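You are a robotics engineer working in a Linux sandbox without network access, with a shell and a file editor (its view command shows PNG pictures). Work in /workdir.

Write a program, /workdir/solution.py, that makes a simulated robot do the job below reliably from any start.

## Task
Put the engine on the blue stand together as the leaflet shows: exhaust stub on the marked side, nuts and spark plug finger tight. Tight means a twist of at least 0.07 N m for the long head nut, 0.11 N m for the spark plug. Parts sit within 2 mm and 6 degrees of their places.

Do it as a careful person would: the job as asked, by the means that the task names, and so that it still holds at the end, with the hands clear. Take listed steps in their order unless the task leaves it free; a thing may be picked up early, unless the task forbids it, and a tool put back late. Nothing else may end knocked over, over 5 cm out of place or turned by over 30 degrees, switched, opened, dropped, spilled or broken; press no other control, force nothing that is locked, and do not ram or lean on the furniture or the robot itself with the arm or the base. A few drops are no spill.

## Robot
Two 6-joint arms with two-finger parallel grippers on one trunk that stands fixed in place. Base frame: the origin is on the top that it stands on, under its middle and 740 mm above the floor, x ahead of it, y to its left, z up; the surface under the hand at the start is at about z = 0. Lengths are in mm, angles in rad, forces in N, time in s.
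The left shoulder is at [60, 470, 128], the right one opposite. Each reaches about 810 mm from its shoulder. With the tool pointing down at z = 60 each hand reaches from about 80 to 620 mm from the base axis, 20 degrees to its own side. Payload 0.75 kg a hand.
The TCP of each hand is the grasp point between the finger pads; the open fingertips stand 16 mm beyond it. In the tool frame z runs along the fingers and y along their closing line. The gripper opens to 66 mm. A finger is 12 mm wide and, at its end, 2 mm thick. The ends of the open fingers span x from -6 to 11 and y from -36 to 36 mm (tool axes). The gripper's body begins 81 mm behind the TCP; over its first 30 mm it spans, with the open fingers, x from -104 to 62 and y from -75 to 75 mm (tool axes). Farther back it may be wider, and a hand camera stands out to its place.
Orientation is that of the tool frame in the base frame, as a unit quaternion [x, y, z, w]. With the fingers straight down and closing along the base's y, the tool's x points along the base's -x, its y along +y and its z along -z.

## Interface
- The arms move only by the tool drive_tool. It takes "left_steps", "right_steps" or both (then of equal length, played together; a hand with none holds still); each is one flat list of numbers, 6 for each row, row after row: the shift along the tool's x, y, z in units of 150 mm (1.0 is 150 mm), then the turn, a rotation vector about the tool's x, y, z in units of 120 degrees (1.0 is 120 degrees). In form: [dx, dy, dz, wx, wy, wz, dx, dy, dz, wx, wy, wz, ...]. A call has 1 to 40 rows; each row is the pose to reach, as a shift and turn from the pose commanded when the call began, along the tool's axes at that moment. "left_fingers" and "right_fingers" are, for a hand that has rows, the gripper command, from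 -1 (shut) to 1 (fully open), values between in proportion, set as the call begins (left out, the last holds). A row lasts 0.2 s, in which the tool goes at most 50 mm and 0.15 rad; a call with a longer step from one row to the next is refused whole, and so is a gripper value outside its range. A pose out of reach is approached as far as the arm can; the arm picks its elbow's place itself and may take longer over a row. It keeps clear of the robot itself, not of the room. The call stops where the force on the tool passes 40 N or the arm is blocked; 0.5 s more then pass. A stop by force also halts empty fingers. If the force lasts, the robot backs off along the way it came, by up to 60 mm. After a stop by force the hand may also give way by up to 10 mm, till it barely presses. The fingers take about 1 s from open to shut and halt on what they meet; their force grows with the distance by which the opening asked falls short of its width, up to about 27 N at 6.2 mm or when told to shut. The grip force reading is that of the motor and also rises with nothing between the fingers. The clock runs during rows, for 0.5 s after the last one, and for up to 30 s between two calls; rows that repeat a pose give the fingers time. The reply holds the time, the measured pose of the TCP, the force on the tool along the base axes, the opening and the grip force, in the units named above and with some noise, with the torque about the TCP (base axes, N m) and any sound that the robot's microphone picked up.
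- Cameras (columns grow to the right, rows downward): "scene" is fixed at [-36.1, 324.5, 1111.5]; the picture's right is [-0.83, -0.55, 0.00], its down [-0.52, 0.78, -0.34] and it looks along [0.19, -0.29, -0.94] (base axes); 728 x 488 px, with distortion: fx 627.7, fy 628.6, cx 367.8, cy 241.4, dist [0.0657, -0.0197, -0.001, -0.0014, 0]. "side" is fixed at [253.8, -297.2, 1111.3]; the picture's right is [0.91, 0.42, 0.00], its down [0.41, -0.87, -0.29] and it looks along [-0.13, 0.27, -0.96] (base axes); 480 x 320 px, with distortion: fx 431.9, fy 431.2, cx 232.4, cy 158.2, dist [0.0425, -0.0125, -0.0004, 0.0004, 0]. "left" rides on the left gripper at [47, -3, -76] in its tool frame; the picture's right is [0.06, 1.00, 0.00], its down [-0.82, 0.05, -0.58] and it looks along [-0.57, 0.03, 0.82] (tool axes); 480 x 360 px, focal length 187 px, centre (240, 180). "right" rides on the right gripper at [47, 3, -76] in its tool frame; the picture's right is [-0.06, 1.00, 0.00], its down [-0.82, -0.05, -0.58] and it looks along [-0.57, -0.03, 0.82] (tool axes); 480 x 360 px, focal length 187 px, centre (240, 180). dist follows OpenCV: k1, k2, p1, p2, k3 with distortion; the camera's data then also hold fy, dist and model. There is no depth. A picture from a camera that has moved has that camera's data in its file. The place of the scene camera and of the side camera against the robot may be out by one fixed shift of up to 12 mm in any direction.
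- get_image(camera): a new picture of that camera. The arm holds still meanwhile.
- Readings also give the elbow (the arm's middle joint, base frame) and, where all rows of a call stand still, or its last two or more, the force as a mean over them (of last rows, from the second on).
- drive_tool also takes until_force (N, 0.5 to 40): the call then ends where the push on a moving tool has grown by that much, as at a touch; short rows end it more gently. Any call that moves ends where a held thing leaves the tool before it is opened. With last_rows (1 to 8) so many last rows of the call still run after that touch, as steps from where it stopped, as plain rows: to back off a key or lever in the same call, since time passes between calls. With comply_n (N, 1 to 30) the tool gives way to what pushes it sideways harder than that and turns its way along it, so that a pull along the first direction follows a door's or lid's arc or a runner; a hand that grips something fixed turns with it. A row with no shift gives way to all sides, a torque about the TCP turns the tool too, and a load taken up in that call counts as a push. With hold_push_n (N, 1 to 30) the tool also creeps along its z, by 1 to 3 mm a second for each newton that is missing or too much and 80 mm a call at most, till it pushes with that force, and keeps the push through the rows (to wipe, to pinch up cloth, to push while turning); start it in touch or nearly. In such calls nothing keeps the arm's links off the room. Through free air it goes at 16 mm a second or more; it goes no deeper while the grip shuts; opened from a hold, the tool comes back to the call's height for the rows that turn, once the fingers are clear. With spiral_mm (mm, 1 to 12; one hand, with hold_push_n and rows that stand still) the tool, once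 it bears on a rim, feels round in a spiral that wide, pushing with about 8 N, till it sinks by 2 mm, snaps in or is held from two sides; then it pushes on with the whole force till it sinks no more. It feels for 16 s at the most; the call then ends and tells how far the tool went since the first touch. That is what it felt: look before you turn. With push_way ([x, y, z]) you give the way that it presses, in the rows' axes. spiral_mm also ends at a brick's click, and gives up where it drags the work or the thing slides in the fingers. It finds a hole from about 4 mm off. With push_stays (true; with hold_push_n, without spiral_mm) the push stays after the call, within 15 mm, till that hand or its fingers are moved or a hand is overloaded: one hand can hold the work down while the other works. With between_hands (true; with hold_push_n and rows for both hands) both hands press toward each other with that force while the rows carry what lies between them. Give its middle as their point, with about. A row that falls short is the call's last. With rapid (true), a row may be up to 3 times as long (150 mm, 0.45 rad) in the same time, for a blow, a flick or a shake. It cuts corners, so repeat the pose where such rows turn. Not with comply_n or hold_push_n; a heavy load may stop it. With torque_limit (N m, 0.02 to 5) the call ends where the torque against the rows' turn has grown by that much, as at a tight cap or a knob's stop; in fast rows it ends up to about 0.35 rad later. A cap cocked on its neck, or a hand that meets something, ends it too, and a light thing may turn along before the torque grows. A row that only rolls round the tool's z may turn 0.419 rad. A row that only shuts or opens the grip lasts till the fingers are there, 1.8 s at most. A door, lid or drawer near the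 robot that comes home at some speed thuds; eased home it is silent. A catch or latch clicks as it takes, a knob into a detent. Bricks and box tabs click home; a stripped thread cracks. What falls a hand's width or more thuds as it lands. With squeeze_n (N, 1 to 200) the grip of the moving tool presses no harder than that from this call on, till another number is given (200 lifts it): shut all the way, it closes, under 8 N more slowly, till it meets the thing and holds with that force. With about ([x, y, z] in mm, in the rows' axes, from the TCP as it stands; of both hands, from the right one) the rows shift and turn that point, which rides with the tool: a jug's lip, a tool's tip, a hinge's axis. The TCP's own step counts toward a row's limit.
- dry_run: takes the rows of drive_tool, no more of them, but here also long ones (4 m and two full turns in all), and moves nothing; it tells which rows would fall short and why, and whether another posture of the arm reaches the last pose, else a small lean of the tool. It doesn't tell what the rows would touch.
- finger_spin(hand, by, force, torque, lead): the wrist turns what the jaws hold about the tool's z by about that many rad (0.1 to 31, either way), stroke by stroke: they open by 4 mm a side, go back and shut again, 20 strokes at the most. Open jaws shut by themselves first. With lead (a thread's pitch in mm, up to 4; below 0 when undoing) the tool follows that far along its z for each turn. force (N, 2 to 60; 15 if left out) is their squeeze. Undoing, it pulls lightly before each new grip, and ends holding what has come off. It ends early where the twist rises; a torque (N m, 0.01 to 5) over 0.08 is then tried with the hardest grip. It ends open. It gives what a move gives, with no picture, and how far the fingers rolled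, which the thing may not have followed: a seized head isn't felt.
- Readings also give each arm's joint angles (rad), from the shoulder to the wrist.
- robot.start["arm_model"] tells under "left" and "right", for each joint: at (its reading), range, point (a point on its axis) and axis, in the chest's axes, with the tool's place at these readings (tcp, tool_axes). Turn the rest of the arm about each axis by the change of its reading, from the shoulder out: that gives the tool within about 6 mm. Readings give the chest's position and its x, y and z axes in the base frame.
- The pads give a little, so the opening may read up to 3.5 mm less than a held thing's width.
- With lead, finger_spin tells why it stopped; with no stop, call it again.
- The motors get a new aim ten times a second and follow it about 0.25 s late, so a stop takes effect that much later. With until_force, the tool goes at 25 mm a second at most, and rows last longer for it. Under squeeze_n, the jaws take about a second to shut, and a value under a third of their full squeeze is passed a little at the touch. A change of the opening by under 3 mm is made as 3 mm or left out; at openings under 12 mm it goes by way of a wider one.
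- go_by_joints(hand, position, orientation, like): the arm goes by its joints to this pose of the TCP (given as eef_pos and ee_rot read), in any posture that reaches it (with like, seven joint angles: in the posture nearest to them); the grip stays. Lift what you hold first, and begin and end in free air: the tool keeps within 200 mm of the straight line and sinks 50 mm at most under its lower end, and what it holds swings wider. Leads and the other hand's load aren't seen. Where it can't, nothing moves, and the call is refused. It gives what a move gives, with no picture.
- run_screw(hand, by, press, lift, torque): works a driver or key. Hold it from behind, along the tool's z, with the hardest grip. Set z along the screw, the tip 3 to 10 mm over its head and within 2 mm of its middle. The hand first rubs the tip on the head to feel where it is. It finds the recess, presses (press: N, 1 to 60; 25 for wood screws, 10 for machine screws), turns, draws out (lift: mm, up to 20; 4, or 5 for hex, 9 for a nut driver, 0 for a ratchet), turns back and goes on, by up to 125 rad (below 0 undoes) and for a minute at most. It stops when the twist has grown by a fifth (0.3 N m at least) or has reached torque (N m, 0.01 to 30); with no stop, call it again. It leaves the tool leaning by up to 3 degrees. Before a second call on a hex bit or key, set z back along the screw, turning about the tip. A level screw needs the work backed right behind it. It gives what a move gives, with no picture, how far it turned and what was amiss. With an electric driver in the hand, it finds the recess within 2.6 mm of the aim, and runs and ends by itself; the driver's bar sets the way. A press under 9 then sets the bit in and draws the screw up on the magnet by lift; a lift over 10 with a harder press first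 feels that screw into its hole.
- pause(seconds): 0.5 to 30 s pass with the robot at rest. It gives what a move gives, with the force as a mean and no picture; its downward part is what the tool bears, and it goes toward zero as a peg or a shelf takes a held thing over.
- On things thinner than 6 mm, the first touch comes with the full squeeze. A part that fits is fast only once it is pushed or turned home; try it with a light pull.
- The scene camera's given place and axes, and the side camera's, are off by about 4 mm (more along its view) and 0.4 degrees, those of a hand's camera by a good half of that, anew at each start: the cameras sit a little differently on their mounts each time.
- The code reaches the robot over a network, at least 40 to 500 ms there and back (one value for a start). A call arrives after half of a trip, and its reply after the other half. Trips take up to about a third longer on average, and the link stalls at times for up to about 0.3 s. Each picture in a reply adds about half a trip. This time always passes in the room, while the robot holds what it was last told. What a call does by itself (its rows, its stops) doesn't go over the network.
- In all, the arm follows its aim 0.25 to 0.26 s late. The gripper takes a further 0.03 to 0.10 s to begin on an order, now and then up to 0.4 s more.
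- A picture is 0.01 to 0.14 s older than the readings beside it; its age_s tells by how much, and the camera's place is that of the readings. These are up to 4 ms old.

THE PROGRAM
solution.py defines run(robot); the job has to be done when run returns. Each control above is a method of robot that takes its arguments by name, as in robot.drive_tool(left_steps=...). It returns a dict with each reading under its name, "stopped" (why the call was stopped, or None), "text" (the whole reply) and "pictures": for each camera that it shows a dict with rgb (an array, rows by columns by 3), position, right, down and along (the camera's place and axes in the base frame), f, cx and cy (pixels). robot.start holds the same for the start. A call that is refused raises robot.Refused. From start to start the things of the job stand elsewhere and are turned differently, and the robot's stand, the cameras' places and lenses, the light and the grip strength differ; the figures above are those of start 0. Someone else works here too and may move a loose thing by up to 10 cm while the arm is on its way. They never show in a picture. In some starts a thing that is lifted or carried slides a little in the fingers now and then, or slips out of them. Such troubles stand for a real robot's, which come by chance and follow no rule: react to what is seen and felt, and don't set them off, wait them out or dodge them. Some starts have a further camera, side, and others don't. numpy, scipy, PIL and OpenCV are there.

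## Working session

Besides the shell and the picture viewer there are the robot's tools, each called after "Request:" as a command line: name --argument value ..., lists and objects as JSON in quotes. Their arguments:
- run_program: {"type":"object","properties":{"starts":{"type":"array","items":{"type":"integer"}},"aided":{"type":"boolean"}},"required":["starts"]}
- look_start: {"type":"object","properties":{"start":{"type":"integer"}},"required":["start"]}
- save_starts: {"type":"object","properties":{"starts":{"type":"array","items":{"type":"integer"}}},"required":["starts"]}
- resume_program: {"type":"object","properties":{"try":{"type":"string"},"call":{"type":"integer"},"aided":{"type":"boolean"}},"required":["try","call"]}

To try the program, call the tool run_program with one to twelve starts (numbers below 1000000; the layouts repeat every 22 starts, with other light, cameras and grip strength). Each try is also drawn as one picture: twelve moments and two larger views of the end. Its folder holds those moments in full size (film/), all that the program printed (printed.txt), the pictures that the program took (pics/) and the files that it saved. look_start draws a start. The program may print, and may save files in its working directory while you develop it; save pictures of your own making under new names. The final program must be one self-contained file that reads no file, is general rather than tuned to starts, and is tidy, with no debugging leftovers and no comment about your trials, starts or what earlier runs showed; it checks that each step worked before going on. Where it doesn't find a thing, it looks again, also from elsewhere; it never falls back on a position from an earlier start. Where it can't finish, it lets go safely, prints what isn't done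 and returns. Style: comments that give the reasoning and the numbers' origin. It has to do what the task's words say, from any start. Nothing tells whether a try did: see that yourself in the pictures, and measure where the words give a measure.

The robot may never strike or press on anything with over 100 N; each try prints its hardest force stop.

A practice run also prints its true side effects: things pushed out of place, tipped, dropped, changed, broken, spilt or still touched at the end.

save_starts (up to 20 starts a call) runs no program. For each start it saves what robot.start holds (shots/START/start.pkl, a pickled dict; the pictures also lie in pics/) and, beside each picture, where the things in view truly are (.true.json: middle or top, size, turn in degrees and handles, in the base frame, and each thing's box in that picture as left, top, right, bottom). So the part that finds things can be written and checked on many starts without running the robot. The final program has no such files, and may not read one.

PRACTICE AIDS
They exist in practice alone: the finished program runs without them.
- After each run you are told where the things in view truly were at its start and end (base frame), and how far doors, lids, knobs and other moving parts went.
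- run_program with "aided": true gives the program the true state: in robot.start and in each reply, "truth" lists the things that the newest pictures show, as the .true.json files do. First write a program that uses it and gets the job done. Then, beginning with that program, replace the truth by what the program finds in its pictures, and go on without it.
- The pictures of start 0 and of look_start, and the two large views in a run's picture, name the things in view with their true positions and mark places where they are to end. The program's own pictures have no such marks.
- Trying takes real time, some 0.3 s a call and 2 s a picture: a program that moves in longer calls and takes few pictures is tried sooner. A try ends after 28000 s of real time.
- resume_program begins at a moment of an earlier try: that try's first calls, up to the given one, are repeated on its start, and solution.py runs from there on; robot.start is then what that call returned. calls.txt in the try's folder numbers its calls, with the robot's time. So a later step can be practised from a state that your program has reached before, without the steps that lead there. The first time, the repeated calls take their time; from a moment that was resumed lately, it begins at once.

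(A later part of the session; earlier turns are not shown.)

```bash
cd /workdir; for s in 200 202 205 218; do echo "#### $s"; grep -h "^== \(chaos\|found\|not found\|inspected\|taken\)\|^plan\|^Could\|take miss" runs/032_start$s/log.txt | cut -c1-210; done
```

```text
#### 200
plan dowel 0 right crankcase [-24.   24.   -6.5] lean 0 drop 65.3 merit 1.94 slant 25 25 (0, 0, 9)
take miss [ 0.59 -1.01  0.38]
== taken dowel 0 pinch 8.1 [ 110.58 -117.48   19.46] lean 0 truth ([107.0, -119.0, 20.0], 'tilt', 0, 'yaw', -115.0, 'z', [12.0, 27.0], 'back', 0) call 27
== chaos drop dowel 0 ('dowel', 0.3) [ 108.36 -101.83  175.83]
Could not put on a dowel: the dowel is not where it was.
== inspected dowel 0 True [ 114.16 -107.8    16.44] lean 90 truth ([111.0, -112.0, 16.0], 'tilt', 90, 'yaw', -140.0, 'z', [10.0, 23.0], 'back', 0) call 48
== found dowel 0 bench [ 114.16 -107.8    16.44] lean 90 truth ([111.0, -112.0, 16.0], 'tilt', 90, 'yaw', -140.0, 'z', [10.0, 23.0], 'back', 0) call 48
plan dowel 0 right crankcase [-24.   24.   -6.5] lean 0 drop 59.3 merit 2.00 slant 20 70 (0, 0, 9)
take miss [-0.44  1.08 -6.17]
take miss [ 1.9  -1.11 -4.7 ]
== taken dowel 0 pinch 8.1 [ 113.34 -109.94   16.74] lean 89 truth ([110.0, -112.0, 23.0], 'tilt', 88, 'yaw', -141.0, 'z', [16.0, 30.0], 'back', 0) call 63
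plan base gasket left crankcase [0. 0. 0.] lean 0 drop 84.8 merit 1.67 slant 25 25 (0, 28.05, 0.75)
take miss [-0.08  0.63 -1.72]
== taken base gasket pinch 6.7 [ 45.67 227.83  20.84] lean 0 truth ([43.0, 229.0, 22.0], 'tilt', 0, 'yaw', -86.0, 'z', [21.0, 22.0], 'back', 0) call 96
plan cylinder left crankcase [ 0.    0.   -9.75] lean 0 drop 0.0 merit 3.41 slant 20 20 (0, 33, 78)
take miss [ 0.89 -2.58  0.02]
take miss [-1.09 -0.53 -1.84]
take miss [-0.27 -0.5  -0.79]
== taken cylinder pinch 25.5 [196.08 190.44  39.09] lean 0 truth ([193.0, 193.0, 39.0], 'tilt', 0, 'yaw', -64.0, 'z', [0.0, 78.0], 'back', 0) call 134
== chaos drop cylinder ('cylinder', 0.3) [206.64 183.5  163.59]
Could not put on a cylinder: the cylinder is not where it was.
== inspected cylinder True [311.63 312.49  54.08] lean 104 truth ([311.0, 317.0, 46.0], 'tilt', 109, 'yaw', -12.0, 'z', [0.0, 92.0], 'back', 0) call 151
== found cylinder bench [311.63 312.49  54.08] lean 104 truth ([311.0, 317.0, 46.0], 'tilt', 109, 'yaw', -12.0, 'z', [0.0, 92.0], 'back', 0) call 151
plan cylinder left bench [ 350. -141.   46.] lean 90 drop 0.0 merit -5.21 slant 36 50 (0, 21.5, 0)
take miss [-0.22  2.35 -0.24]
== taken cylinder pinch 2.2 [310.78 313.39  54.24] lean 103 truth ([312.0, 319.0, 46.0], 'tilt', 109, 'yaw', -12.0, 'z', [0.0, 92.0], 'back', 0) call 161
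== inspected cylinder False [ 350. -180.    0.] ([312.0, 318.0, 52.0], 'tilt', 138, 'yaw', -16.0, 'z', [0.0, 105.0], 'back', 0) call 174
Could not put on a cylinder: the cylinder is not where it was.
== inspected cylinder True [304.   314.51  56.27] lean 94 truth ([312.0, 318.0, 52.0], 'tilt', 138, 'yaw', -16.0, 'z', [0.0, 105.0], 'back', 0) call 186
== found cylinder bench [304.   314.51  56.27] lean 94 truth ([312.0, 318.0, 52.0], 'tilt', 138, 'yaw', -16.0, 'z', [0.0, 105.0], 'back', 0) call 186
plan cylinder left bench [443.77 -40.5   46.  ] lean 90 drop 0.0 merit -4.76 slant 30 20 (0, 55.5, 40)
take miss [-0.41 -0.52 -1.35]
Could not put on a cylinder: the cylinder is not where it was.
== inspected cylinder True [297.73 309.65  55.86] lean 86 truth ([300.0, 320.0, 39.0], 'tilt', 180, 'yaw', -5.0, 'z', [0.0, 78.0], 'back', 0) call 210
== found cylinder bench [297.73 309.65  55.86] lean 86 truth ([300.0, 320.0, 39.0], 'tilt', 180, 'yaw', -5.0, 'z', [0.0, 78.0], 'back', 0) call 210
plan cylinder left bench [405. -60.   0.] lean 0 drop 0.0 merit -0.43 slant 52 35 (0, 27.5, 78)
take miss [ 6.19 -6.1  -8.84]
take miss [ 3.45 -3.13 -4.78]
take miss [ 1.03 -2.25 -1.28]
Could not put on a cylinder: the cylinder is not where it was.
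== inspected cylinder True [302.49 293.43  52.01] lean 87 truth ([305.0, 305.0, 39.0], 'tilt', 180, 'yaw', -7.0, 'z', [0.0, 78.0], 'back', 0) call 242
== found cylinder bench [302.49 293.43  52.01] lean 87 truth ([305.0, 305.0, 39.0], 'tilt', 180, 'yaw', -7.0, 'z', [0.0, 78.0], 'back', 0) call 242
plan cylinder left bench [405. -60.   0.] lean 0 drop 0.0 merit -0.39 slant 53 35 (0, 27.5, 78)
take miss [  4.99  -6.5  -10.64]
take miss [-0.73 -1.81 -1.91]
take miss [ 0.06 -1.53 -0.5 ]
Could not put on a cylinder: the cylinder is not where it was.
== inspected cylinder True [309.2  285.84  40.95] lean 85 truth ([308.0, 289.0, 39.0], 'tilt', 180, 'yaw', -6.0, 'z', [0.0, 78.0], 'back', 0) call 274
== found cylinder bench [309.2  285.84  40.95] lean 85 truth ([308.0, 289.0, 39.0], 'tilt', 180, 'yaw', -6.0, 'z', [0.0, 78.0], 'back', 0) call 274
plan cylinder left bench [412.5  -55.67   0.  ] lean 0 drop 0.0 merit -0.51 slant 45 40 (0, 33.0, 78)
take miss [  2.02   0.36 -15.8 ]
take miss [  3.51   0.17 -13.34]
take miss [  3.65  -0.43 -12.91]
take miss [  2.65   0.7  -11.96]
take miss [  3.2   -0.5  -11.84]
Could not put on a cylinder: the fingers did not get round the cylinder.
#### 202
plan dowel 0 right crankcase [-24.   24.   -6.5] lean 0 drop 55.3 merit 1.49 slant 45 45 (0, 0, 9)
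take miss [ 0.26 -1.07  0.59]
== taken dowel 0 pinch 8.6 [  -1.89 -180.51   20.19] lean 0 truth ([-2.0, -181.0, 20.0], 'tilt', 0, 'yaw', -68.0, 'z', [12.0, 27.0], 'back', 0) call 27
== chaos drop dowel 0 ('dowel', 0.6) [107.21 -42.16 188.1 ]
Could not put on a dowel: the dowel is not where it was.
== inspected dowel 0 True [ 134.45 -135.26    7.1 ] lean 0 truth ([135.0, -136.0, 8.0], 'tilt', 180, 'yaw', 8.0, 'z', [0.0, 15.0], 'back', 0) call 45
== found dowel 0 bench [ 134.45 -135.26    7.1 ] lean 0 truth ([135.0, -136.0, 8.0], 'tilt', 180, 'yaw', 8.0, 'z', [0.0, 15.0], 'back', 0) call 45
plan dowel 0 right crankcase [-24.   24.   -6.5] lean 0 drop 65.3 merit 1.38 slant 25 25 (0, 0, 9)
take miss [ 0.56 -0.53  1.63]
== taken dowel 0 pinch 8.2 [ 134.74 -134.46    7.52] lean 1 truth ([135.0, -136.0, 8.0], 'tilt', 179, 'yaw', 0.0, 'z', [0.0, 15.0], 'back', 0) call 54
plan base gasket left crankcase [0. 0. 0.] lean 0 drop 80.8 merit 1.98 slant 20 20 (0, 28.05, 0.75)
take miss [-0.45  0.97  0.12]
== taken base gasket pinch 6.6 [ 66.95 314.06  21.49] lean 0 truth ([69.0, 314.0, 22.0], 'tilt', 1, 'yaw', -96.0, 'z', [21.0, 22.0], 'back', 0) call 90
plan cylinder left crankcase [ 0.    0.   -9.75] lean 0 drop 0.0 merit 3.42 slant 20 20 (0, 33, 78)
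take miss [ 1.96 -1.1   0.71]
== taken cylinder pinch 25.8 [197.65 227.79  38.93] lean 1 truth ([199.0, 227.0, 39.0], 'tilt', 1, 'yaw', -70.0, 'z', [0.0, 79.0], 'back', 0) call 118
== chaos drop cylinder ('cylinder', 0.6) [213.87 169.31 215.45]
Could not put on a cylinder: the cylinder is not where it was.
== inspected cylinder True [320.32 262.74  41.89] lean 85 truth ([322.0, 268.0, 35.0], 'tilt', 90, 'yaw', -177.0, 'z', [0.0, 70.0], 'back', 0) call 136
== found cylinder bench [320.32 262.74  41.89] lean 85 truth ([322.0, 268.0, 35.0], 'tilt', 90, 'yaw', -177.0, 'z', [0.0, 70.0], 'back', 0) call 136
plan cylinder left bench [225. 201.  35.] lean 90 drop 0.0 merit -2.92 slant 8 0 (0, 55.5, 33)
take miss [ 3.35 -0.92  0.26]
take miss [ 1.45 -1.57 -0.69]
Could not put on a cylinder: the cylinder is not where it was.
== inspected cylinder True [321.57 268.45  55.96] lean 84 truth ([324.0, 268.0, 35.0], 'tilt', 90, 'yaw', 180.0, 'z', [0.0, 70.0], 'back', 0) call 164
== found cylinder bench [321.57 268.45  55.96] lean 84 truth ([324.0, 268.0, 35.0], 'tilt', 90, 'yaw', 180.0, 'z', [0.0, 70.0], 'back', 0) call 164
plan cylinder left bench [253.83 208.73  35.  ] lean 90 drop 0.0 merit -4.00 slant 63 20 (0, 55.5, 33)
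take miss [ 0.2  -1.37 -0.44]
== taken cylinder pinch 45.4 [319.07 268.36  55.92] lean 84 truth ([323.0, 267.0, 35.0], 'tilt', 89, 'yaw', -177.0, 'z', [0.0, 71.0], 'back', 0) call 173
== inspected cylinder True [209.48 247.65  51.16] lean 93 truth ([217.0, 234.0, 51.0], 'tilt', 90, 'yaw', 28.0, 'z', [0.0, 102.0], 'back', 0) call 187
plan cylinder left bench [ 449. -235.   35.] lean 90 drop 0.0 merit -5.54 slant 20 70 (0, 55.5, 40)
take miss [-1.4  -1.94 -2.65]
take miss [-0.91 -0.81 -2.54]
take miss [-0.33 -0.93 -1.99]
take miss [ 0.47 -0.93 -1.77]
Could not put on a cylinder: the fingers shut to 20.5 mm, which is not the cylinder.
plan cylinder left bench [ 449. -235.   35.] lean 90 drop 0.0 merit -5.54 slant 19 70 (0, 55.5, 40)
take miss [ 0.41 -1.86 -2.24]
take miss [-0.67 -0.32 -2.45]
take miss [ 0.2  -1.38 -2.22]
take miss [ 0.07 -0.93 -2.42]
take miss [ 0.65 -0.58 -1.81]
Could not put on a cylinder: the fingers did not get round the cylinder.
plan cylinder left bench [ 449. -235.   35.] lean 90 drop 0.0 merit -5.58 slant 20 70 (0, 55.5, 40)
take miss [-0.41 -1.33 -2.48]
take miss [ 0.32 -0.49 -2.1 ]
take miss [-0.48 -0.58 -2.5 ]
take miss [ 0.5  -0.2  -1.95]
take miss [ 0.62 -0.42 -1.96]
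Could not put on a cylinder: the fingers did not get round the cylinder.
plan cylinder left bench [ 449. -235.   35.] lean 90 drop 0.0 merit -5.58 slant 20 70 (0, 55.5, 40)
take miss [ 0.39 -0.91 -2.3 ]
take miss [ 0.16 -0.83 -2.  ]
take miss [ 0.69 -0.78 -2.41]
take miss [-1.38 -0.48 -3.04]
take miss [-0.37 -0.43 -2.25]
Could not put on a cylinder: the fingers did not get round the cylinder.
#### 205
plan dowel 1 right crankcase [-24.   24.   -6.5] lean 0 drop 61.3 merit 2.12 slant 20 20 (0, 0, 9)
take miss [ 1.66 -0.94 -0.18]
== taken dowel 1 pinch 8.6 [  74.7  -215.18   19.39] lean 0 truth ([76.0, -214.0, 20.0], 'tilt', 0, 'yaw', -84.0, 'z', [12.0, 27.0], 'back', 0) call 27
== chaos drop dowel 1 ('dowel', 0.8) [177.53  -2.59 310.58]
Could not put on a dowel: the dowel is not where it was.
== inspected dowel 1 True [317.38 150.97   4.67] lean 90 truth ([317.0, 151.0, 4.0], 'tilt', 90, 'yaw', 34.0, 'z', [-2.0, 11.0], 'back', 0) call 50
== found dowel 1 bench [317.38 150.97   4.67] lean 90 truth ([317.0, 151.0, 4.0], 'tilt', 90, 'yaw', 34.0, 'z', [-2.0, 11.0], 'back', 0) call 50
plan dowel 1 left crankcase [-24.   24.   -6.5] lean 0 drop 41.3 merit 1.59 slant 11 85 (0, 0, 9)
take miss [-1.44  0.56 -2.12]
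== taken dowel 1 pinch 8.4 [318.24 151.18   5.13] lean 89 truth ([317.0, 151.0, 5.0], 'tilt', 90, 'yaw', 34.0, 'z', [-2.0, 11.0], 'back', 0) call 59
plan base gasket left crankcase [0. 0. 0.] lean 0 drop 62.8 merit 2.42 slant 15 15 (0, 28.05, 0.75)
take miss [ 0.16  0.51 -0.52]
== taken base gasket pinch 6.5 [ 86.2  249.16  20.52] lean 1 truth ([85.0, 250.0, 22.0], 'tilt', 0, 'yaw', -90.0, 'z', [21.0, 22.0], 'back', 0) call 90
plan cylinder left crankcase [ 0.    0.   -9.75] lean 0 drop 0.0 merit 3.40 slant 20 20 (0, 33, 78)
take miss [-0.48 -0.09 -0.12]
== taken cylinder pinch 25.9 [229.64 217.77  39.11] lean 0 truth ([229.0, 218.0, 39.0], 'tilt', 0, 'yaw', -57.0, 'z', [0.0, 79.0], 'back', 0) call 122
== chaos drop cylinder ('cylinder', 0.8) [229.33 108.07 251.72]
Could not put on a cylinder: the cylinder is not where it was.
== inspected cylinder True [228.38 150.73  51.77] lean 79 truth ([220.0, 156.0, 39.0], 'tilt', 180, 'yaw', 46.0, 'z', [0.0, 78.0], 'back', 0) call 139
== found cylinder bench [228.38 150.73  51.77] lean 79 truth ([220.0, 156.0, 39.0], 'tilt', 180, 'yaw', 46.0, 'z', [0.0, 78.0], 'back', 0) call 139
plan cylinder left bench [414.33 -62.5    0.  ] lean 0 drop 0.0 merit -0.20 slant 39 40 (0, 27.5, 78)
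Could not put on a cylinder: the hand was stopped on its way to the cylinder.
plan cylinder left bench [414.33 -62.5    0.  ] lean 0 drop 0.0 merit -0.42 slant 39 40 (0, 27.5, 78)
Could not put on a cylinder: the hand was stopped on its way to the cylinder.
plan cylinder left bench [410. -65.   0.] lean 0 drop 0.0 merit -0.55 slant 80 35 (0, 33.0, 78)
take miss [ 2.64 -5.31 -0.9 ]
take miss [-1.46 -2.44 -0.51]
Could not put on a cylinder: the cylinder is not where it was.
== inspected cylinder True [249.39 142.87  41.86] lean 179 truth ([239.0, 144.0, 39.0], 'tilt', 180, 'yaw', 72.0, 'z', [0.0, 78.0], 'back', 0) call 189
== found cylinder bench [249.39 142.87  41.86] lean 179 truth ([239.0, 144.0, 39.0], 'tilt', 180, 'yaw', 72.0, 'z', [0.0, 78.0], 'back', 0) call 189
plan cylinder left bench [ 355. -141.   35.] lean 90 drop 0.0 merit -4.73 slant 35 55 (0, 21.5, 0)
take miss [-1.41 -0.01  0.13]
== taken cylinder pinch 2.2 [249.06 141.48  42.15] lean 179 truth ([239.0, 145.0, 39.0], 'tilt', 180, 'yaw', 71.0, 'z', [0.0, 78.0], 'back', 0) call 199
Could not put on a cylinder: the left arm was stopped: stopped in row 5 (left hand): the held thing left the tool; the commanded pose is now the measured one.
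== inspected cylinder True [313.49 145.91  39.03] lean 87 truth ([308.0, 147.0, 44.0], 'tilt', 175, 'yaw', 144.0, 'z', [0.0, 87.0], 'back', 0) call 214
== found cylinder bench [313.49 145.91  39.03] lean 87 truth ([308.0, 147.0, 44.0], 'tilt', 175, 'yaw', 144.0, 'z', [0.0, 87.0], 'back', 0) call 214
plan cylinder left bench [410. -65.   0.] lean 0 drop 0.0 merit 0.09 slant 47 40 (0, 33.0, 78)
take miss [-2.77  0.64 -1.08]
take miss [-1.8   0.31 -0.44]
Could not put on a cylinder: the cylinder is not where it was.
#### 218
plan dowel 0 right crankcase [-24.   24.   -6.5] lean 0 drop 61.3 merit 2.09 slant 20 20 (0, 0, 9)
take miss [ 0.44 -0.82  0.29]
== taken dowel 0 pinch 7.9 [  99.97 -185.05   19.48] lean 0 truth ([106.0, -183.0, 20.0], 'tilt', 0, 'yaw', -63.0, 'z', [12.0, 27.0], 'back', 0) call 27
plan base gasket left crankcase [0. 0. 0.] lean 0 drop 62.8 merit 2.40 slant 15 15 (0, 28.05, 0.75)
take miss [0.13 1.44 0.41]
== taken base gasket pinch 6.4 [ 65.24 267.34  20.91] lean 1 truth ([66.0, 270.0, 22.0], 'tilt', 1, 'yaw', -105.0, 'z', [21.0, 23.0], 'back', 0) call 59
plan cylinder left crankcase [ 0.    0.   -9.75] lean 0 drop 0.0 merit 3.40 slant 20 20 (0, 33, 78)
take miss [-0.34 -0.94  0.35]
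== taken cylinder pinch 25.7 [187.82 256.03  38.89] lean 0 truth ([189.0, 259.0, 39.0], 'tilt', 0, 'yaw', -90.0, 'z', [0.0, 78.0], 'back', 0) call 88
== chaos drop cylinder ('cylinder', 0.7) [218.35 141.81 230.39]
Could not put on a cylinder: the cylinder is not where it was.
== inspected cylinder True [292.24 333.59  52.25] lean 89 truth ([304.0, 346.0, 39.0], 'tilt', 180, 'yaw', -9.0, 'z', [0.0, 78.0], 'back', 0) call 106
== found cylinder bench [292.24 333.59  52.25] lean 89 truth ([304.0, 346.0, 39.0], 'tilt', 180, 'yaw', -9.0, 'z', [0.0, 78.0], 'back', 0) call 106
plan cylinder left bench [414.33   2.5    0.  ] lean 0 drop 0.0 merit -0.34 slant 49 40 (0, 27.5, 78)
take miss [  4.76  -9.36 -11.49]
take miss [ 1.4  -4.52 -5.38]
take miss [-1.42 -0.16  0.51]
Could not put on a cylinder: the cylinder is not where it was.
== inspected cylinder True [301.42 315.77  56.  ] lean 82 truth ([307.0, 319.0, 39.0], 'tilt', 180, 'yaw', -5.0, 'z', [0.0, 78.0], 'back', 0) call 138
== found cylinder bench [301.42 315.77  56.  ] lean 82 truth ([307.0, 319.0, 39.0], 'tilt', 180, 'yaw', -5.0, 'z', [0.0, 78.0], 'back', 0) call 138
plan cylinder left bench [429.5   33.77  46.  ] lean 90 drop 0.0 merit -3.92 slant 9 10 (0, 55.5, 40)
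take miss [-0.36  0.28  0.13]
Could not put on a cylinder: the cylinder is not where it was.
== inspected cylinder True [299.22 305.4   55.18] lean 90 truth ([307.0, 319.0, 39.0], 'tilt', 180, 'yaw', -5.0, 'z', [0.0, 78.0], 'back', 0) call 162
== found cylinder bench [299.22 305.4   55.18] lean 90 truth ([307.0, 319.0, 39.0], 'tilt', 180, 'yaw', -5.0, 'z', [0.0, 78.0], 'back', 0) call 162
plan cylinder left bench [414.33   2.5    0.  ] lean 0 drop 0.0 merit -0.25 slant 50 40 (0, 27.5, 78)
take miss [ 5.06 -6.74 -7.77]
take miss [ 3.1  -4.51 -5.09]
take miss [ 1.81 -3.01 -2.94]
take miss [ 1.06 -0.76 -1.41]
Could not put on a cylinder: the cylinder is not where it was.
== inspected cylinder True [310.63 282.09  46.37] lean 177 truth ([315.0, 291.0, 39.0], 'tilt', 180, 'yaw', -5.0, 'z', [0.0, 78.0], 'back', 0) call 199
== found cylinder bench [310.63 282.09  46.37] lean 177 truth ([315.0, 291.0, 39.0], 'tilt', 180, 'yaw', -5.0, 'z', [0.0, 78.0], 'back', 0) call 199
plan cylinder left bench [450.5  -86.23  46.  ] lean 90 drop 0.0 merit -5.02 slant 38 50 (0, 21.5, 0)
take miss [ 0.47  0.21 -1.01]
== taken cylinder pinch 2.0 [312.17 276.93  45.39] lean 175 truth ([314.0, 292.0, 39.0], 'tilt', 180, 'yaw', -5.0, 'z', [0.0, 78.0], 'back', 0) call 208
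Could not put on a cylinder: no free way for the left arm.
== inspected cylinder True [268.77 294.32  54.51] lean 79 truth ([269.0, 304.0, 39.0], 'tilt', 180, 'yaw', -18.0, 'z', [0.0, 78.0], 'back', 0) call 224
== found cylinder bench [268.77 294.32  54.51] lean 79 truth ([269.0, 304.0, 39.0], 'tilt', 180, 'yaw', -18.0, 'z', [0.0, 78.0], 'back', 0) call 224
plan cylinder left bench [465.   0.   0.] lean 0 drop 0.0 merit -0.37 slant 40 40 (0, 27.5, 78)
take miss [-1.56 -1.08  0.28]
Could not put on a cylinder: the cylinder is not where it was.
```

```bash
cd /workdir; cat dev/paint.py dev/blot.py dev/last.py; sed -n 1,110p src/30_view.py; grep -n "see l\|inspect\|blot " runs/032_start218/log.txt | sed -n '/#9[3-9]/,$p' | head -60
```

```text
from show import *
PA={'wood':(0,0),'grey':(-.21,-.17),'brass':(-.05,.35),'green':(-.6,.05),'copper':(.24,.23),'blue':(-.6,-.55)}
COL=np.array([(30,50,80),(200,200,200),(0,255,255),(0,255,0),(0,80,255),(255,0,0),(110,110,110),(0,0,0)],np.uint8)
def paints(v):
    hues=np.dstack(v.hues); k=np.linalg.norm(hues-(.22,.19),axis=2)<.12
    wood=np.median(hues[k],0); lum=np.log(cv2.GaussianBlur(v.rgb.astype(np.float32).mean(2),(0,0),.6)+8); lum-=np.median(lum[k])
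    c=np.linalg.norm(hues[:,:,None]-wood-list(PA.values()),axis=3).argmin(2)
    c[(c==1)&(lum<.1)]=6; c[(c==6)&(lum<-.4)]=7
    return c
ims=[]
for spec in sys.argv[1:]:
    r,cam,call=spec.split(','); L=[x for x in looks(r) if x['camera'].startswith(cam)]
    rec=min(L,key=lambda x:abs(x['call']-int(call))); v=view_of(rec)
    ims+=[cv2.resize(overlay(v,[],box=(0,0,*v.size),sc=1,label='%s %d'%(r,rec['call'])),(480,360)),cv2.resize(COL[paints(v)],(480,360),interpolation=cv2.INTER_AREA)]
montage(ims,4)
"""blot.py: offline test of Scout.blots / reckon on logged looks"""
from show import *
import time
CASES=[('31/209','washer 3',(179,-143,13),329,487),('31/209','plug 10',(137,-104,23),676,874),('31/207','base gasket',(96,237,18),101,202),('31/217','head gasket',(-6,107,9),377,489),
('31/216','base gasket',(146,55,1),96,130),('31/212','head gasket',(94,136,12),202,341),('31/201','base gasket',(91,168,17),96,130),('31/200','dowel 1',(174,-157,16),32,56),('31/202','dowel 0',(162,-201,4),32,58),('31/205','dowel 1',(37,-67,4),32,70),
('31/209','dowel 1',(135,-153,16),32,58),('31/214','dowel 0',(340,-207,4),32,54),('31/218','dowel 0',(176,184,4),32,140),('31/205','cylinder',(168,200,35),288,330),('31/214','cylinder',(156,136,35),170,230),('31/207','head',(270,261,11),320,360),('31/216','head',(297,182,35),264,302)]
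for i,(run,name,p,a,b) in enumerate(CASES):
    if len(sys.argv)>1 and str(i) not in sys.argv[1:]: continue
    p=np.array(p,float); good=[]; false=[]; n=0; t0=time.time(); fx=[]
    L=[r for r in looks(run) if a<=r['call']<=b]; L=L[::1+len(L)//14]
    for rec in L:
        W=world_of(rec); W.forget(name); v=view_of(rec); c=rec['camera']; S=Scout.__new__(Scout); S.world=W
        B=S.blots(name,c,v); n+=1; X=apply(inv(W.where(c)),[p]); vis=v.shown(X,W.covers(c,[name]))[0] and (c.split()[0] not in SIDES or v.project(X)[0,1]<150)
        hit=[x for x in B if x.passes(p)<body(kind(name))[2]]
        fx.append('%s%d%s'%(c[0],X[0,2],'+' if hit else '-' if vis else ' '))
        if hit and c.split()[0] in SIDES: good.append((X[0,2],hit[0]))
        false+=[(rec['call'],*x.spot.round().astype(int).tolist()) for x in B if x not in hit]
    print(i,run,name,'%.1fs/view'%((time.time()-t0)/n),' '.join(fx),'\n    false',len(false),false[:7])
    good.sort(key=lambda g:g[0]); use=[]
    for d,x in good:
        if all(math.dist(x.eye,y.eye)>50 for y in use) and len(use)<3: use.append(x)
    if use:
        t0=time.time(); T,ag,ed=reckon(use)
        print('    views',len(use),'miss',(apply(T,body(kind(name))[1])-p).round(1),'lean %.0f agreed %.2f edges %.2f  %.0fs'%(lean(T),ag,ed,time.time()-t0),flush=True)
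        pickle.dump([overlay(x.view,[(SHAPES[kind(name)],x.back@T,x.covers)],size=160,label=i) for x in use],open('/tmp/blot%d.pkl'%i,'wb'))
"""last.py RUN/START,cam,call ... : raw pictures nearest after the call"""
import sys,glob,os,cv2,numpy as np
ims=[]
for spec in sys.argv[1:]:
    r,cam,call=spec.split(','); d=glob.glob('/workdir/runs/%03d_start%s'%(int(r.split('/')[0]),r.split('/')[1]))[0]
    fs=sorted(glob.glob(d+'/pics/*_%s.png'%cam),key=lambda f:abs(int(os.path.basename(f).split('_')[0])-int(call)))
    im=cv2.imread(fs[0]); print(fs[0]); im=cv2.resize(im,(728,int(im.shape[0]*728/im.shape[1])))[:488]
    ims.append(im)
while len(ims)%2: ims.append(0*ims[0])
cv2.imwrite('/workdir/v/a.png',np.vstack([np.hstack(ims[i:i+2]) for i in range(0,len(ims),2)]))


# ------------------------------------------------------------------ pictures

# Hues (see View.hues) as measured in pictures: the bench's, and from there those of the paints and metals.
# Board and rest differ from the bench by 0.06 at most.
WOOD = (.22, .19)
PAINTS = {'wood': (0, 0), 'grey': (-.21, -.17), 'brass': (-.05, .35), 'green': (-.6, .05), 'copper': (.24, .23), 'blue': (-.6, -.55)}


def sample(image, uv):
    uv = uv.astype(np.float32)
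    return cv2.remap(image, uv[..., 0], uv[..., 1], cv2.INTER_LINEAR, borderMode=cv2.BORDER_REPLICATE)


class View:
    """One picture, and the fitting of shapes to its edges."""

    def __init__(self, picture):
        self.rgb = picture['rgb']
        self.focal = np.array([picture['f'], picture.get('fy', picture['f'])], float)
        self.centre = np.array([picture['cx'], picture['cy']], float) - .5
        self.dist = np.array(picture.get('dist', np.zeros(5)), float)
        axes = np.array([picture[k] for k in ('right', 'down', 'along')], float).T
        self.place = pose(picture['position'], Rotation.from_matrix(axes).as_matrix())
        # Dividing by the picture's mean level makes the edge thresholds hold in any light.
        self.image = cv2.GaussianBlur(self.rgb.astype(np.float32), (0, 0), .6)
        self.image *= 100 / max(30., float(np.mean(self.image)))
        self.size, self.far = np.array(self.rgb.shape[1::-1]), {}

    def hues(self):
        """The logarithms of red over green and of green over blue, which shade doesn't change."""
        level = np.log(cv2.GaussianBlur(self.rgb.astype(np.float32), (0, 0), .8) + 8)
        return level[..., 0] - level[..., 1], level[..., 1] - level[..., 2]

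    def brass(self):
        """1 on brass and right beside it, 0 elsewhere. This measure reads 0.45 on nuts and dowels, 0.13 on the wood."""
        red, yellow = self.hues
        return cv2.dilate(np.clip((yellow - .5 * abs(red) - .13) / .11, 0, 1), np.ones((5, 5)))

    def paints(self):
        """For each paint, the pixels that are nearest to it in hue. The wood in the picture tells the colour cast."""
        hues = np.dstack(self.hues)
        wood = np.median(np.vstack([WOOD, hues[np.linalg.norm(hues - WOOD, axis=2) < .12]]), 0)
        nearest = np.linalg.norm(hues[:, :, None] - wood - list(PAINTS.values()), axis=3).argmin(2)
        return {paint: nearest == k for k, paint in enumerate(PAINTS)}

    def unpainted(self, paint):
        """How many pixels each one lies from the nearest of that paint."""
        if paint not in self.far:
            self.far[paint] = cv2.distanceTransform((~self.paints[paint]).astype(np.uint8), cv2.DIST_L2, 3)
        return self.far[paint]

    def shown(self, points, covers):
        """Which points (camera frame) the picture should show."""
        uv = self.project(points)
        return (points[:, 2] > 15) & (uv > 0).all(1) & (uv < self.size - 1).all(1) & ~hidden(points, covers, -.5)

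    def rays(self, uv):
        """Through these pixels, each 1 mm deep."""
        lens = np.c_[np.vstack([np.diag(self.focal), (0, 0)]), (*self.centre, 1)]
        return np.c_[cv2.undistortPoints(np.array(uv, float)[:, None], lens, self.dist)[:, 0], np.ones(len(uv))]

    def project(self, points):
        xy = points[:, :2] / np.maximum(points[:, 2:], 1.)
        if self.dist.any():
            k1, k2, p1, p2, k3 = self.dist
            x, y = xy.T
            r2 = np.minimum(x * x + y * y, 1.5)
            k = 1 + r2 * (k1 + r2 * (k2 + r2 * k3))
            xy = np.c_[x * k + 2 * p1 * x * y + p2 * (r2 + 2 * x * x),
                       y * k + p1 * (r2 + 2 * y * y) + 2 * p2 * x * y]
        return xy * self.focal + self.centre

    def sight(self, shape, T, covers=(), border=3):
        """The edge points of a shape at T (camera frame) that should show."""
        e = shape.edges
        P = e[:, :3].copy()
        rods = e[:, 6] != 0
        axis, r = e[rods, 3:6], e[rods, 6:7]
        aside = np.cross(axis, inv(T)[:3, 3] - P[rods])
        far = np.linalg.norm(aside, axis=1, keepdims=True)
        cos = np.minimum(abs(r) / far, 1.)
        P[rods] += (abs(r) * cos * np.cross(aside, axis) + r * np.sqrt(1 - cos ** 2) * aside) / far
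        X = apply(T, P)
        uv = self.project(X)
        along = self.project(X + .05 * e[:, 3:6] @ T[:3, :3].T) - uv
        # An edge that runs toward the camera has no direction in the picture.
        length = np.linalg.norm(along, axis=1)
        true_length = length * X[:, 2] / (.05 * self.focal[0])
        keep = (X[:, 2] > 15) & (uv > border).all(1) & (uv < self.size - 1 - border).all(1) & (true_length > .15)
        # Covers are taken a little too large, but what lies right on one still shows.
        nearer = X[keep] * (1 - 2 / X[keep, 2:])
        keep[keep] = ~hidden(X[keep], shape.placed(T)) & ~hidden(nearer, covers, -.7)
        normal = np.c_[along[keep, 1], -along[keep, 0]] / length[keep, None]
        return P[keep], uv[keep], normal, e[keep, 7], e[keep, 8] * np.minimum(1., true_length[keep])

    def _strength(self, uv, normal, sign, offsets):
        """How sharply the colour changes across each edge, at offsets along its normal."""
        line = uv[:, None] + normal[:, None] * np.r_[offsets[0] - .5, offsets, offsets[-1] + .5][None, :, None]
        side = (normal[:, ::-1] * [-1, 1])[:, None]
        profile = sum(sample(self.image, line + k * side) for k in (-1, 0, 1)) / 3
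        step = profile[:, 2:] - profile[:, :-2]
        grey = step.mean(2)
        colour = np.linalg.norm(step - grey[..., None], axis=2)
        grey = np.where(grey * sign[:, None] < 0, 0, grey)
        return np.sqrt(grey ** 2 + 2 * colour ** 2)
```

```bash
cd /workdir; sed -n 110,250p src/30_view.py; grep -n "def cylinder_shape" -A75 src/25_parts.py; sed -n 235,257p src/25_parts.py
```

```text
        return np.sqrt(grey ** 2 + 2 * colour ** 2)

    def match(self, uv, normal, sign, reach, brass):
        """Offset of the likeliest edge from each point, and how much it is worth (0 to 1)."""
        offsets = np.arange(-math.ceil(2 * reach) - 1, math.ceil(2 * reach) + 2) / 2
        g = self._strength(uv, normal, sign, offsets)
        mid = g[:, 1:-1]
        peak = (mid >= g[:, :-2]) & (mid > g[:, 2:])
        if brass:
            peak = peak * sample(self.brass, uv[:, None] + normal[:, None] * offsets[None, 1:-1, None])
        merit = peak * mid / (mid + 12) * np.exp(-(offsets[1:-1] / reach) ** 2)
        k, i = merit.argmax(1) + 1, np.arange(len(g))
        a, b, c = g[i, k - 1], g[i, k], g[i, k + 1]
        offset = offsets[k] + .25 * np.clip((a - c) / np.minimum(a - 2 * b + c, -1e-6), -1, 1)
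        return offset, peak[i, k - 1] * b ** 2 / (b ** 2 + 25)

    def refine(self, shape, T, prior, root, covers=(), reaches=(3, 3, 2, 2, 1.5, 1.5)):
        """Fit T to the edges, held near prior.

        root @ untwist(inv(prior) @ T) is the departure in standard deviations.
        Gives the pose, the share of edge points that were found, and the
        information matrix of a twist in the shape's frame.
        """
        share, info = 0., root.T @ root
        for reach in reaches:
            P, uv, normal, sign, weight = self.sight(shape, T, covers)
            if len(P) < 8:
                return T, 0., info
            offset, worth = self.match(uv, normal, sign, reach, shape.brass)
            J = np.stack([((self.project(apply(T @ twist(d), P)) - uv) * normal).sum(1) / 1e-4
                          for d in np.eye(6) * 1e-4], 1)
            away, step = root @ untwist(inv(prior) @ T), np.zeros(6)
            for _ in range(4):
                miss = offset - J @ step
                # 1 px for each point: neighbours err alike, so they don't average down fully.
                w = weight * worth / (1 + (miss / (.3 * reach)) ** 2) ** 2
                info = J.T @ (w[:, None] * J) + root.T @ root
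                step = np.linalg.solve(info, J.T @ (w * offset) - root.T @ away)
            T = T @ twist(step)
            share = float((weight * worth * np.exp(-(miss / .8) ** 2)).sum() / weight.sum())
        return T, share, info

    def slopes(self):
        """For 16 directions, a map (0 to 1) of edges that get brighter that way; then 8 for either way."""
        gx, gy = (cv2.Sobel(self.image, cv2.CV_32F, *d, scale=.125) for d in ((1, 0), (0, 1)))
        mx, my = gx.mean(2), gy.mean(2)
        cx, cy = gx - mx[..., None], gy - my[..., None]
        total = mx ** 2 + my ** 2 + 2 * (cx ** 2 + cy ** 2).sum(2) + 1e-6
        maps = []
        for a in np.arange(16) * math.pi / 8:
            c, s = math.cos(a), math.sin(a)
            part = np.maximum(mx * c + my * s, 0) ** 2 + 2 * ((cx * c + cy * s) ** 2).sum(2)
            maps.append((part / total) ** 3 * part / (part + 40))
        maps += [np.maximum(maps[k], maps[k + 8]) for k in range(8)]
        # Taking off the local mean keeps busy places from matching everything.
        return [cv2.GaussianBlur(m, (0, 0), .8) - .7 * cv2.GaussianBlur(m, (0, 0), 5) for m in maps]

    def search(self, shape, T, reach, covers=(), most=350):
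        """Slide the shape's outline up to reach px over the picture: best score and slide."""
        P, uv, normal, sign, weight = self.sight(shape, T, covers, border=-reach // 2)
        if len(P) < 8:
            return -1., np.zeros(2)
        pick = np.linspace(0, len(P) - 1, min(most, len(P))).astype(int)
        angle = np.round(np.arctan2(normal[:, 1], normal[:, 0]) * 8 / math.pi).astype(int)
        layer = np.where(sign == 0, 16 + angle % 8, (angle + 8 * (sign < 0)) % 16)
        n = 2 * reach + 1
        total = np.zeros((n, n), np.float32)
        for i in pick:
            u, v = np.round(uv[i]).astype(int) - reach
            window = np.s_[max(v, 0):max(v + n, 0), max(u, 0):max(u + n, 0)]
            patch = self.slopes[layer[i]][window] * (self.brass[window] if shape.brass else 1)
            total[max(-v, 0):max(-v, 0) + patch.shape[0], max(-u, 0):max(-u, 0) + patch.shape[1]] += weight[i] * patch
        v, u = np.unravel_index(total.argmax(), total.shape)
        return float(total[v, u] / weight[pick].sum()), np.array([u - reach, v - reach])

    def find(self, shape, prior, cov, covers):
        """As refine(), but first searching as far as cov lets the shape stray in the picture."""
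        root = np.linalg.cholesky(np.linalg.inv(cov)).T
        P, uv = self.sight(shape, prior, covers, border=-30)[:2]
        if len(P) < 8:
            return prior, 0., root.T @ root
        ways = np.linalg.inv(root)
        moves = np.stack([self.project(apply(prior @ twist(way * 1e-3), P)) - uv for way in ways.T], 2) / 1e-3
        stray = math.sqrt((moves ** 2).sum() / len(P) / 2)
        starts = [prior]
        if stray > 1.2:
            # search() covers slides; the three strongest other changes of the outline are tried in steps of 2 px.
            slide = np.linalg.pinv(moves.mean(0))
            warps = (moves - moves.mean(0)) @ (np.eye(6) - slide @ moves.mean(0))
            _, sizes, axes = np.linalg.svd(warps.reshape(-1, 6) / math.sqrt(len(P)), full_matrices=False)
            counts = np.minimum((4, 2, 1), np.round(2.2 * sizes[:3] / 2)).astype(int)
            tries = []
            for amounts in itertools.product(*(np.arange(-n, n + 1) * 2.2 / (n + .5) for n in counts)):
                step = amounts @ axes[:3]
                score, by = self.search(shape, prior @ twist(ways @ step), int(min(60, 3 + 3 * stray)), covers)
                tries.append((score, step + slide @ by))
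            for _, step in sorted(tries, key=lambda t: -t[0])[:4]:
                for _ in range(2):
                    step = step + slide @ self.search(shape, prior @ twist(ways @ step), 5, covers)[1]
                starts.append(prior @ twist(ways @ step))
        reaches = (4, 3, 3, 2, 2, 1.5, 1.5) if stray > 1.2 else (3, 2, 2, 1.5, 1.5)
        fits = [self.refine(shape, T, prior, root, covers, reaches) for T in starts]
        # A fit that lies many standard deviations off has to be that much clearer to count.
        fits = [(T, share - .003 * np.sum((root @ untwist(inv(prior) @ T)) ** 2), info) for T, share, info in fits]
        return max(fits, key=lambda fit: fit[1])

    def on_level(self, place, uv, z):
        """Where the ray through a pixel meets the level z, for the camera at place."""
        ray = place[:3, :3] @ np.r_[(uv - self.centre) / self.focal, 1]
        return place[:3, 3] + ray * (z - place[2, 3]) / min(ray[2], -1e-3)

    def sweep(self, place, shape, z, yaws, area, covers):
        """The likeliest poses, best first, of a shape that stands on the level z within area (x, y ranges)."""
        back, middle = inv(place), shape.edges[:, :3].mean(0)
        sparse = Shape(brass=shape.brass).join(shape)
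        sparse.edges = shape.edges[::1 + len(shape.edges) // 260]
        radius = np.linalg.norm(shape.edges[:, :2] - middle[:2], axis=1).mean()

        def slid(T, reach, covers=()):
            score, by = self.search(sparse, back @ T, reach, covers)
            uv = self.project(apply(back @ T, [middle]))[0]
            return score, pose(self.on_level(place, uv + by, z + middle[2]) - self.on_level(place, uv, z + middle[2])) @ T

        tries = []
        for uv in itertools.product(*(range(0, n + 30, 60) for n in self.size)):
            spot = self.on_level(place, np.array(uv), z + middle[2])
            if all(lo - 50 < v < hi + 50 for v, (lo, hi) in zip(spot, area)):
                # Neighbouring turns differ by about 4 px at the outline.
                step = np.clip(math.degrees(4 * apply(back, spot)[2] / self.focal[0] / radius), 3, 15)
                for yaw in np.arange(*yaws, step):
                    tries.append((*slid(upright(*spot[:2], z, yaw) @ shift(*-middle[:2]), 32), step))
        found = []
        for _, T, step in sorted(tries, key=lambda t: -t[0])[:14]:
            turns = [T @ shift(*middle) @ turn('z', step * k / 4) @ shift(*-middle) for k in range(-2, 3)]
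            T = back @ max((slid(t, 6) for t in turns), key=lambda t: t[0])[1]
            # The whole shape counts, so that a scrap of it in view can't pass for a find.
            T, share, _ = self.refine(shape, T, T, np.diag(1 / spread((10, 10, 3), (.3, .3, 5))), covers)
            seen = len(self.sight(shape, T, covers)[0]) / max(1, len(self.sight(shape, T, border=-10000)[0]))
            found.append((share * min(1., .3 + seen), place @ T))
        return sorted(found, key=lambda f: -f[0])
70:def cylinder_shape():
71-    s = Shape(2)
72-    top = CYLINDER_HEIGHT
73-    s.outline(35, 46, 14.5, top)
74-    s.circle(0, 0, top, 20, sign=-1)
75-    for x, y in STUDS:
76-        s.circle(x, y, top, 4.35, sign=-1, weight=2)
77-        s.circle(x, y, SPIGOT, 4.35, sign=1)
78-    s.circle(0, 0, 0, 20, sign=1)
79-    # The fins repeat every 7 mm and would match at the wrong level, so only the flange is drawn below.
80-    s.block(35, 46, 14.5, 33, top)
81-    s.outline(33, 33, 8, SPIGOT, weight=.5)
82-    s.block(33, 33, 8, SPIGOT, SPIGOT + 6)
83-    s.block(28, 28, 8, SPIGOT, 33)
84-    s.block(23, 23, 23, 0, SPIGOT)
85-    s.block(9.5, 9.5, 9.5, 28, 56, place=STUB)
86-    return s
87-
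88-
89-def stub_shape():
90-    """The end of the exhaust stub, which stands out from under the cylinder's fins."""
91-    s = Shape(1.5)
92-    s.circle(0, 0, 56, 9.5)
93-    s.rod(0, 0, 9.5, 40, 56)
94-    return s
95-
96-
97-def head_shape():
98-    s = Shape(2)
99-    top = HEAD_HEIGHT
100-    for x, y, hole, boss in [(0, 0, 6.95, 12.6)] + [(x, y, 3.95, 8.55) for x, y in STUDS]:
101-        s.circle(x, y, top, hole, sign=-1, weight=2)
102-        s.circle(x, y, top, boss, sign=1, weight=2)
103-        s.circle(x, y, 0, hole, sign=1, weight=2)
104-        s.block(boss, boss, boss, 8, top, x, y)
105-    for k in range(-4, 5):
106-        half = 35.4 if abs(k) == 4 else 44.8
107-        s.outline(1.03, half, 0, top - .7, x=8.3 * k, sign=1, weight=.4)
108-        s.block(1.03, half, 0, 8, top - .7, x=8.3 * k)
109-    s.outline(35, 46, 14.4, 8.25, weight=.5)
110-    s.block(35, 46, 14.4, 0, 8.25)
111-    return s
112-
113-
114-def add_hexagon(s, flats, z0, z1):
115-    """A hexagonal prism with two of its flats facing x."""
116-    a = np.radians(30 + 60 * np.arange(7))
117-    corners = np.c_[np.cos(a), np.sin(a)] * flats / math.sqrt(3)
118-    for p, q in zip(corners[:-1], corners[1:]):
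119-        s.line((*p, z1), (*q, z1))
120-        s.line((*p, z0), (*q, z0))
121-        s.line((*p, z0), (*p, z1))
122-    s.hull([(*p, z) for p in corners[:6] for z in (z0, z1)])
123-
124-
125-def nut_shape():
126-    s = Shape(1.2, brass=True)
127-    add_hexagon(s, 11, 0, 19.5)
128-    s.circle(0, 0, 19.5, 3.4, sign=-1, weight=2)
129-    return s
130-
131-
132-def dowel_shape():
133-    s = Shape(1.2, brass=True)
134-    s.rod(0, 0, 4.7, 0, 15)
135-    s.circle(0, 0, 0, 4.7)
136-    s.circle(0, 0, 15, 4.7)
137-    s.circle(0, 0, 15, 3.5, sign=-1)
138-    return s
139-
140-
141-def washer_shape():
142-    s = Shape(1.2)
143-    s.circle(0, 0, 2, 7.05)
144-    s.circle(0, 0, 2, 3.7)
145-    s.block(7, 7, 7, .3, 2)

SHAPES = {'crankcase': crankcase_shape(), 'board': board_shape(), 'rest': rest_shape(), 'leaflet': leaflet_shape(),
          'dowel': dowel_shape(), 'base gasket': gasket_shape(24.1, 5.45), 'cylinder': cylinder_shape(),
          'head gasket': gasket_shape(20.5, 4.2), 'head': head_shape(), 'washer': washer_shape(),
          'nut': nut_shape(), 'plug': plug_shape(), 'stub': stub_shape()}

# Where the small parts wait on the board and the gaskets on their rest.
ON_BOARD = ([('dowel', upright(x, -55, 12)) for x in (-75, -25)]
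            + [('washer', upright(x, -5, 21.2)) for x in (-75, -25, 25, 75)]
            + [('nut', upright(x, 45, 12)) for x in (-75, -25, 25, 75)]
            + [('plug', upright(60, -55, 16))])
ON_REST = [('base gasket', upright(-52, 0, 21)), ('head gasket', upright(52, 0, 21))]

PAINT = {'dowel': 'brass', 'nut': 'brass', 'base gasket': 'green', 'head gasket': 'copper',
         'cylinder': 'grey', 'head': 'grey', 'washer': 'grey', 'plug': 'grey'}
# The ways in which each part can come to rest on a level, upright first; gaskets and washers only lie flat.
LYING, FLIPPED = turn('y', 90), turn('y', 180)
RESTING = {'dowel': [np.eye(4), LYING], 'nut': [np.eye(4), LYING], 'plug': [LYING @ turn('z', 30)],
           'cylinder': [np.eye(4), LYING, turn('y', -90), turn('x', -90), turn('x', 90), FLIPPED],
           'head': [np.eye(4), LYING, turn('x', 90), FLIPPED]}


@functools.lru_cache(maxsize=None)
```

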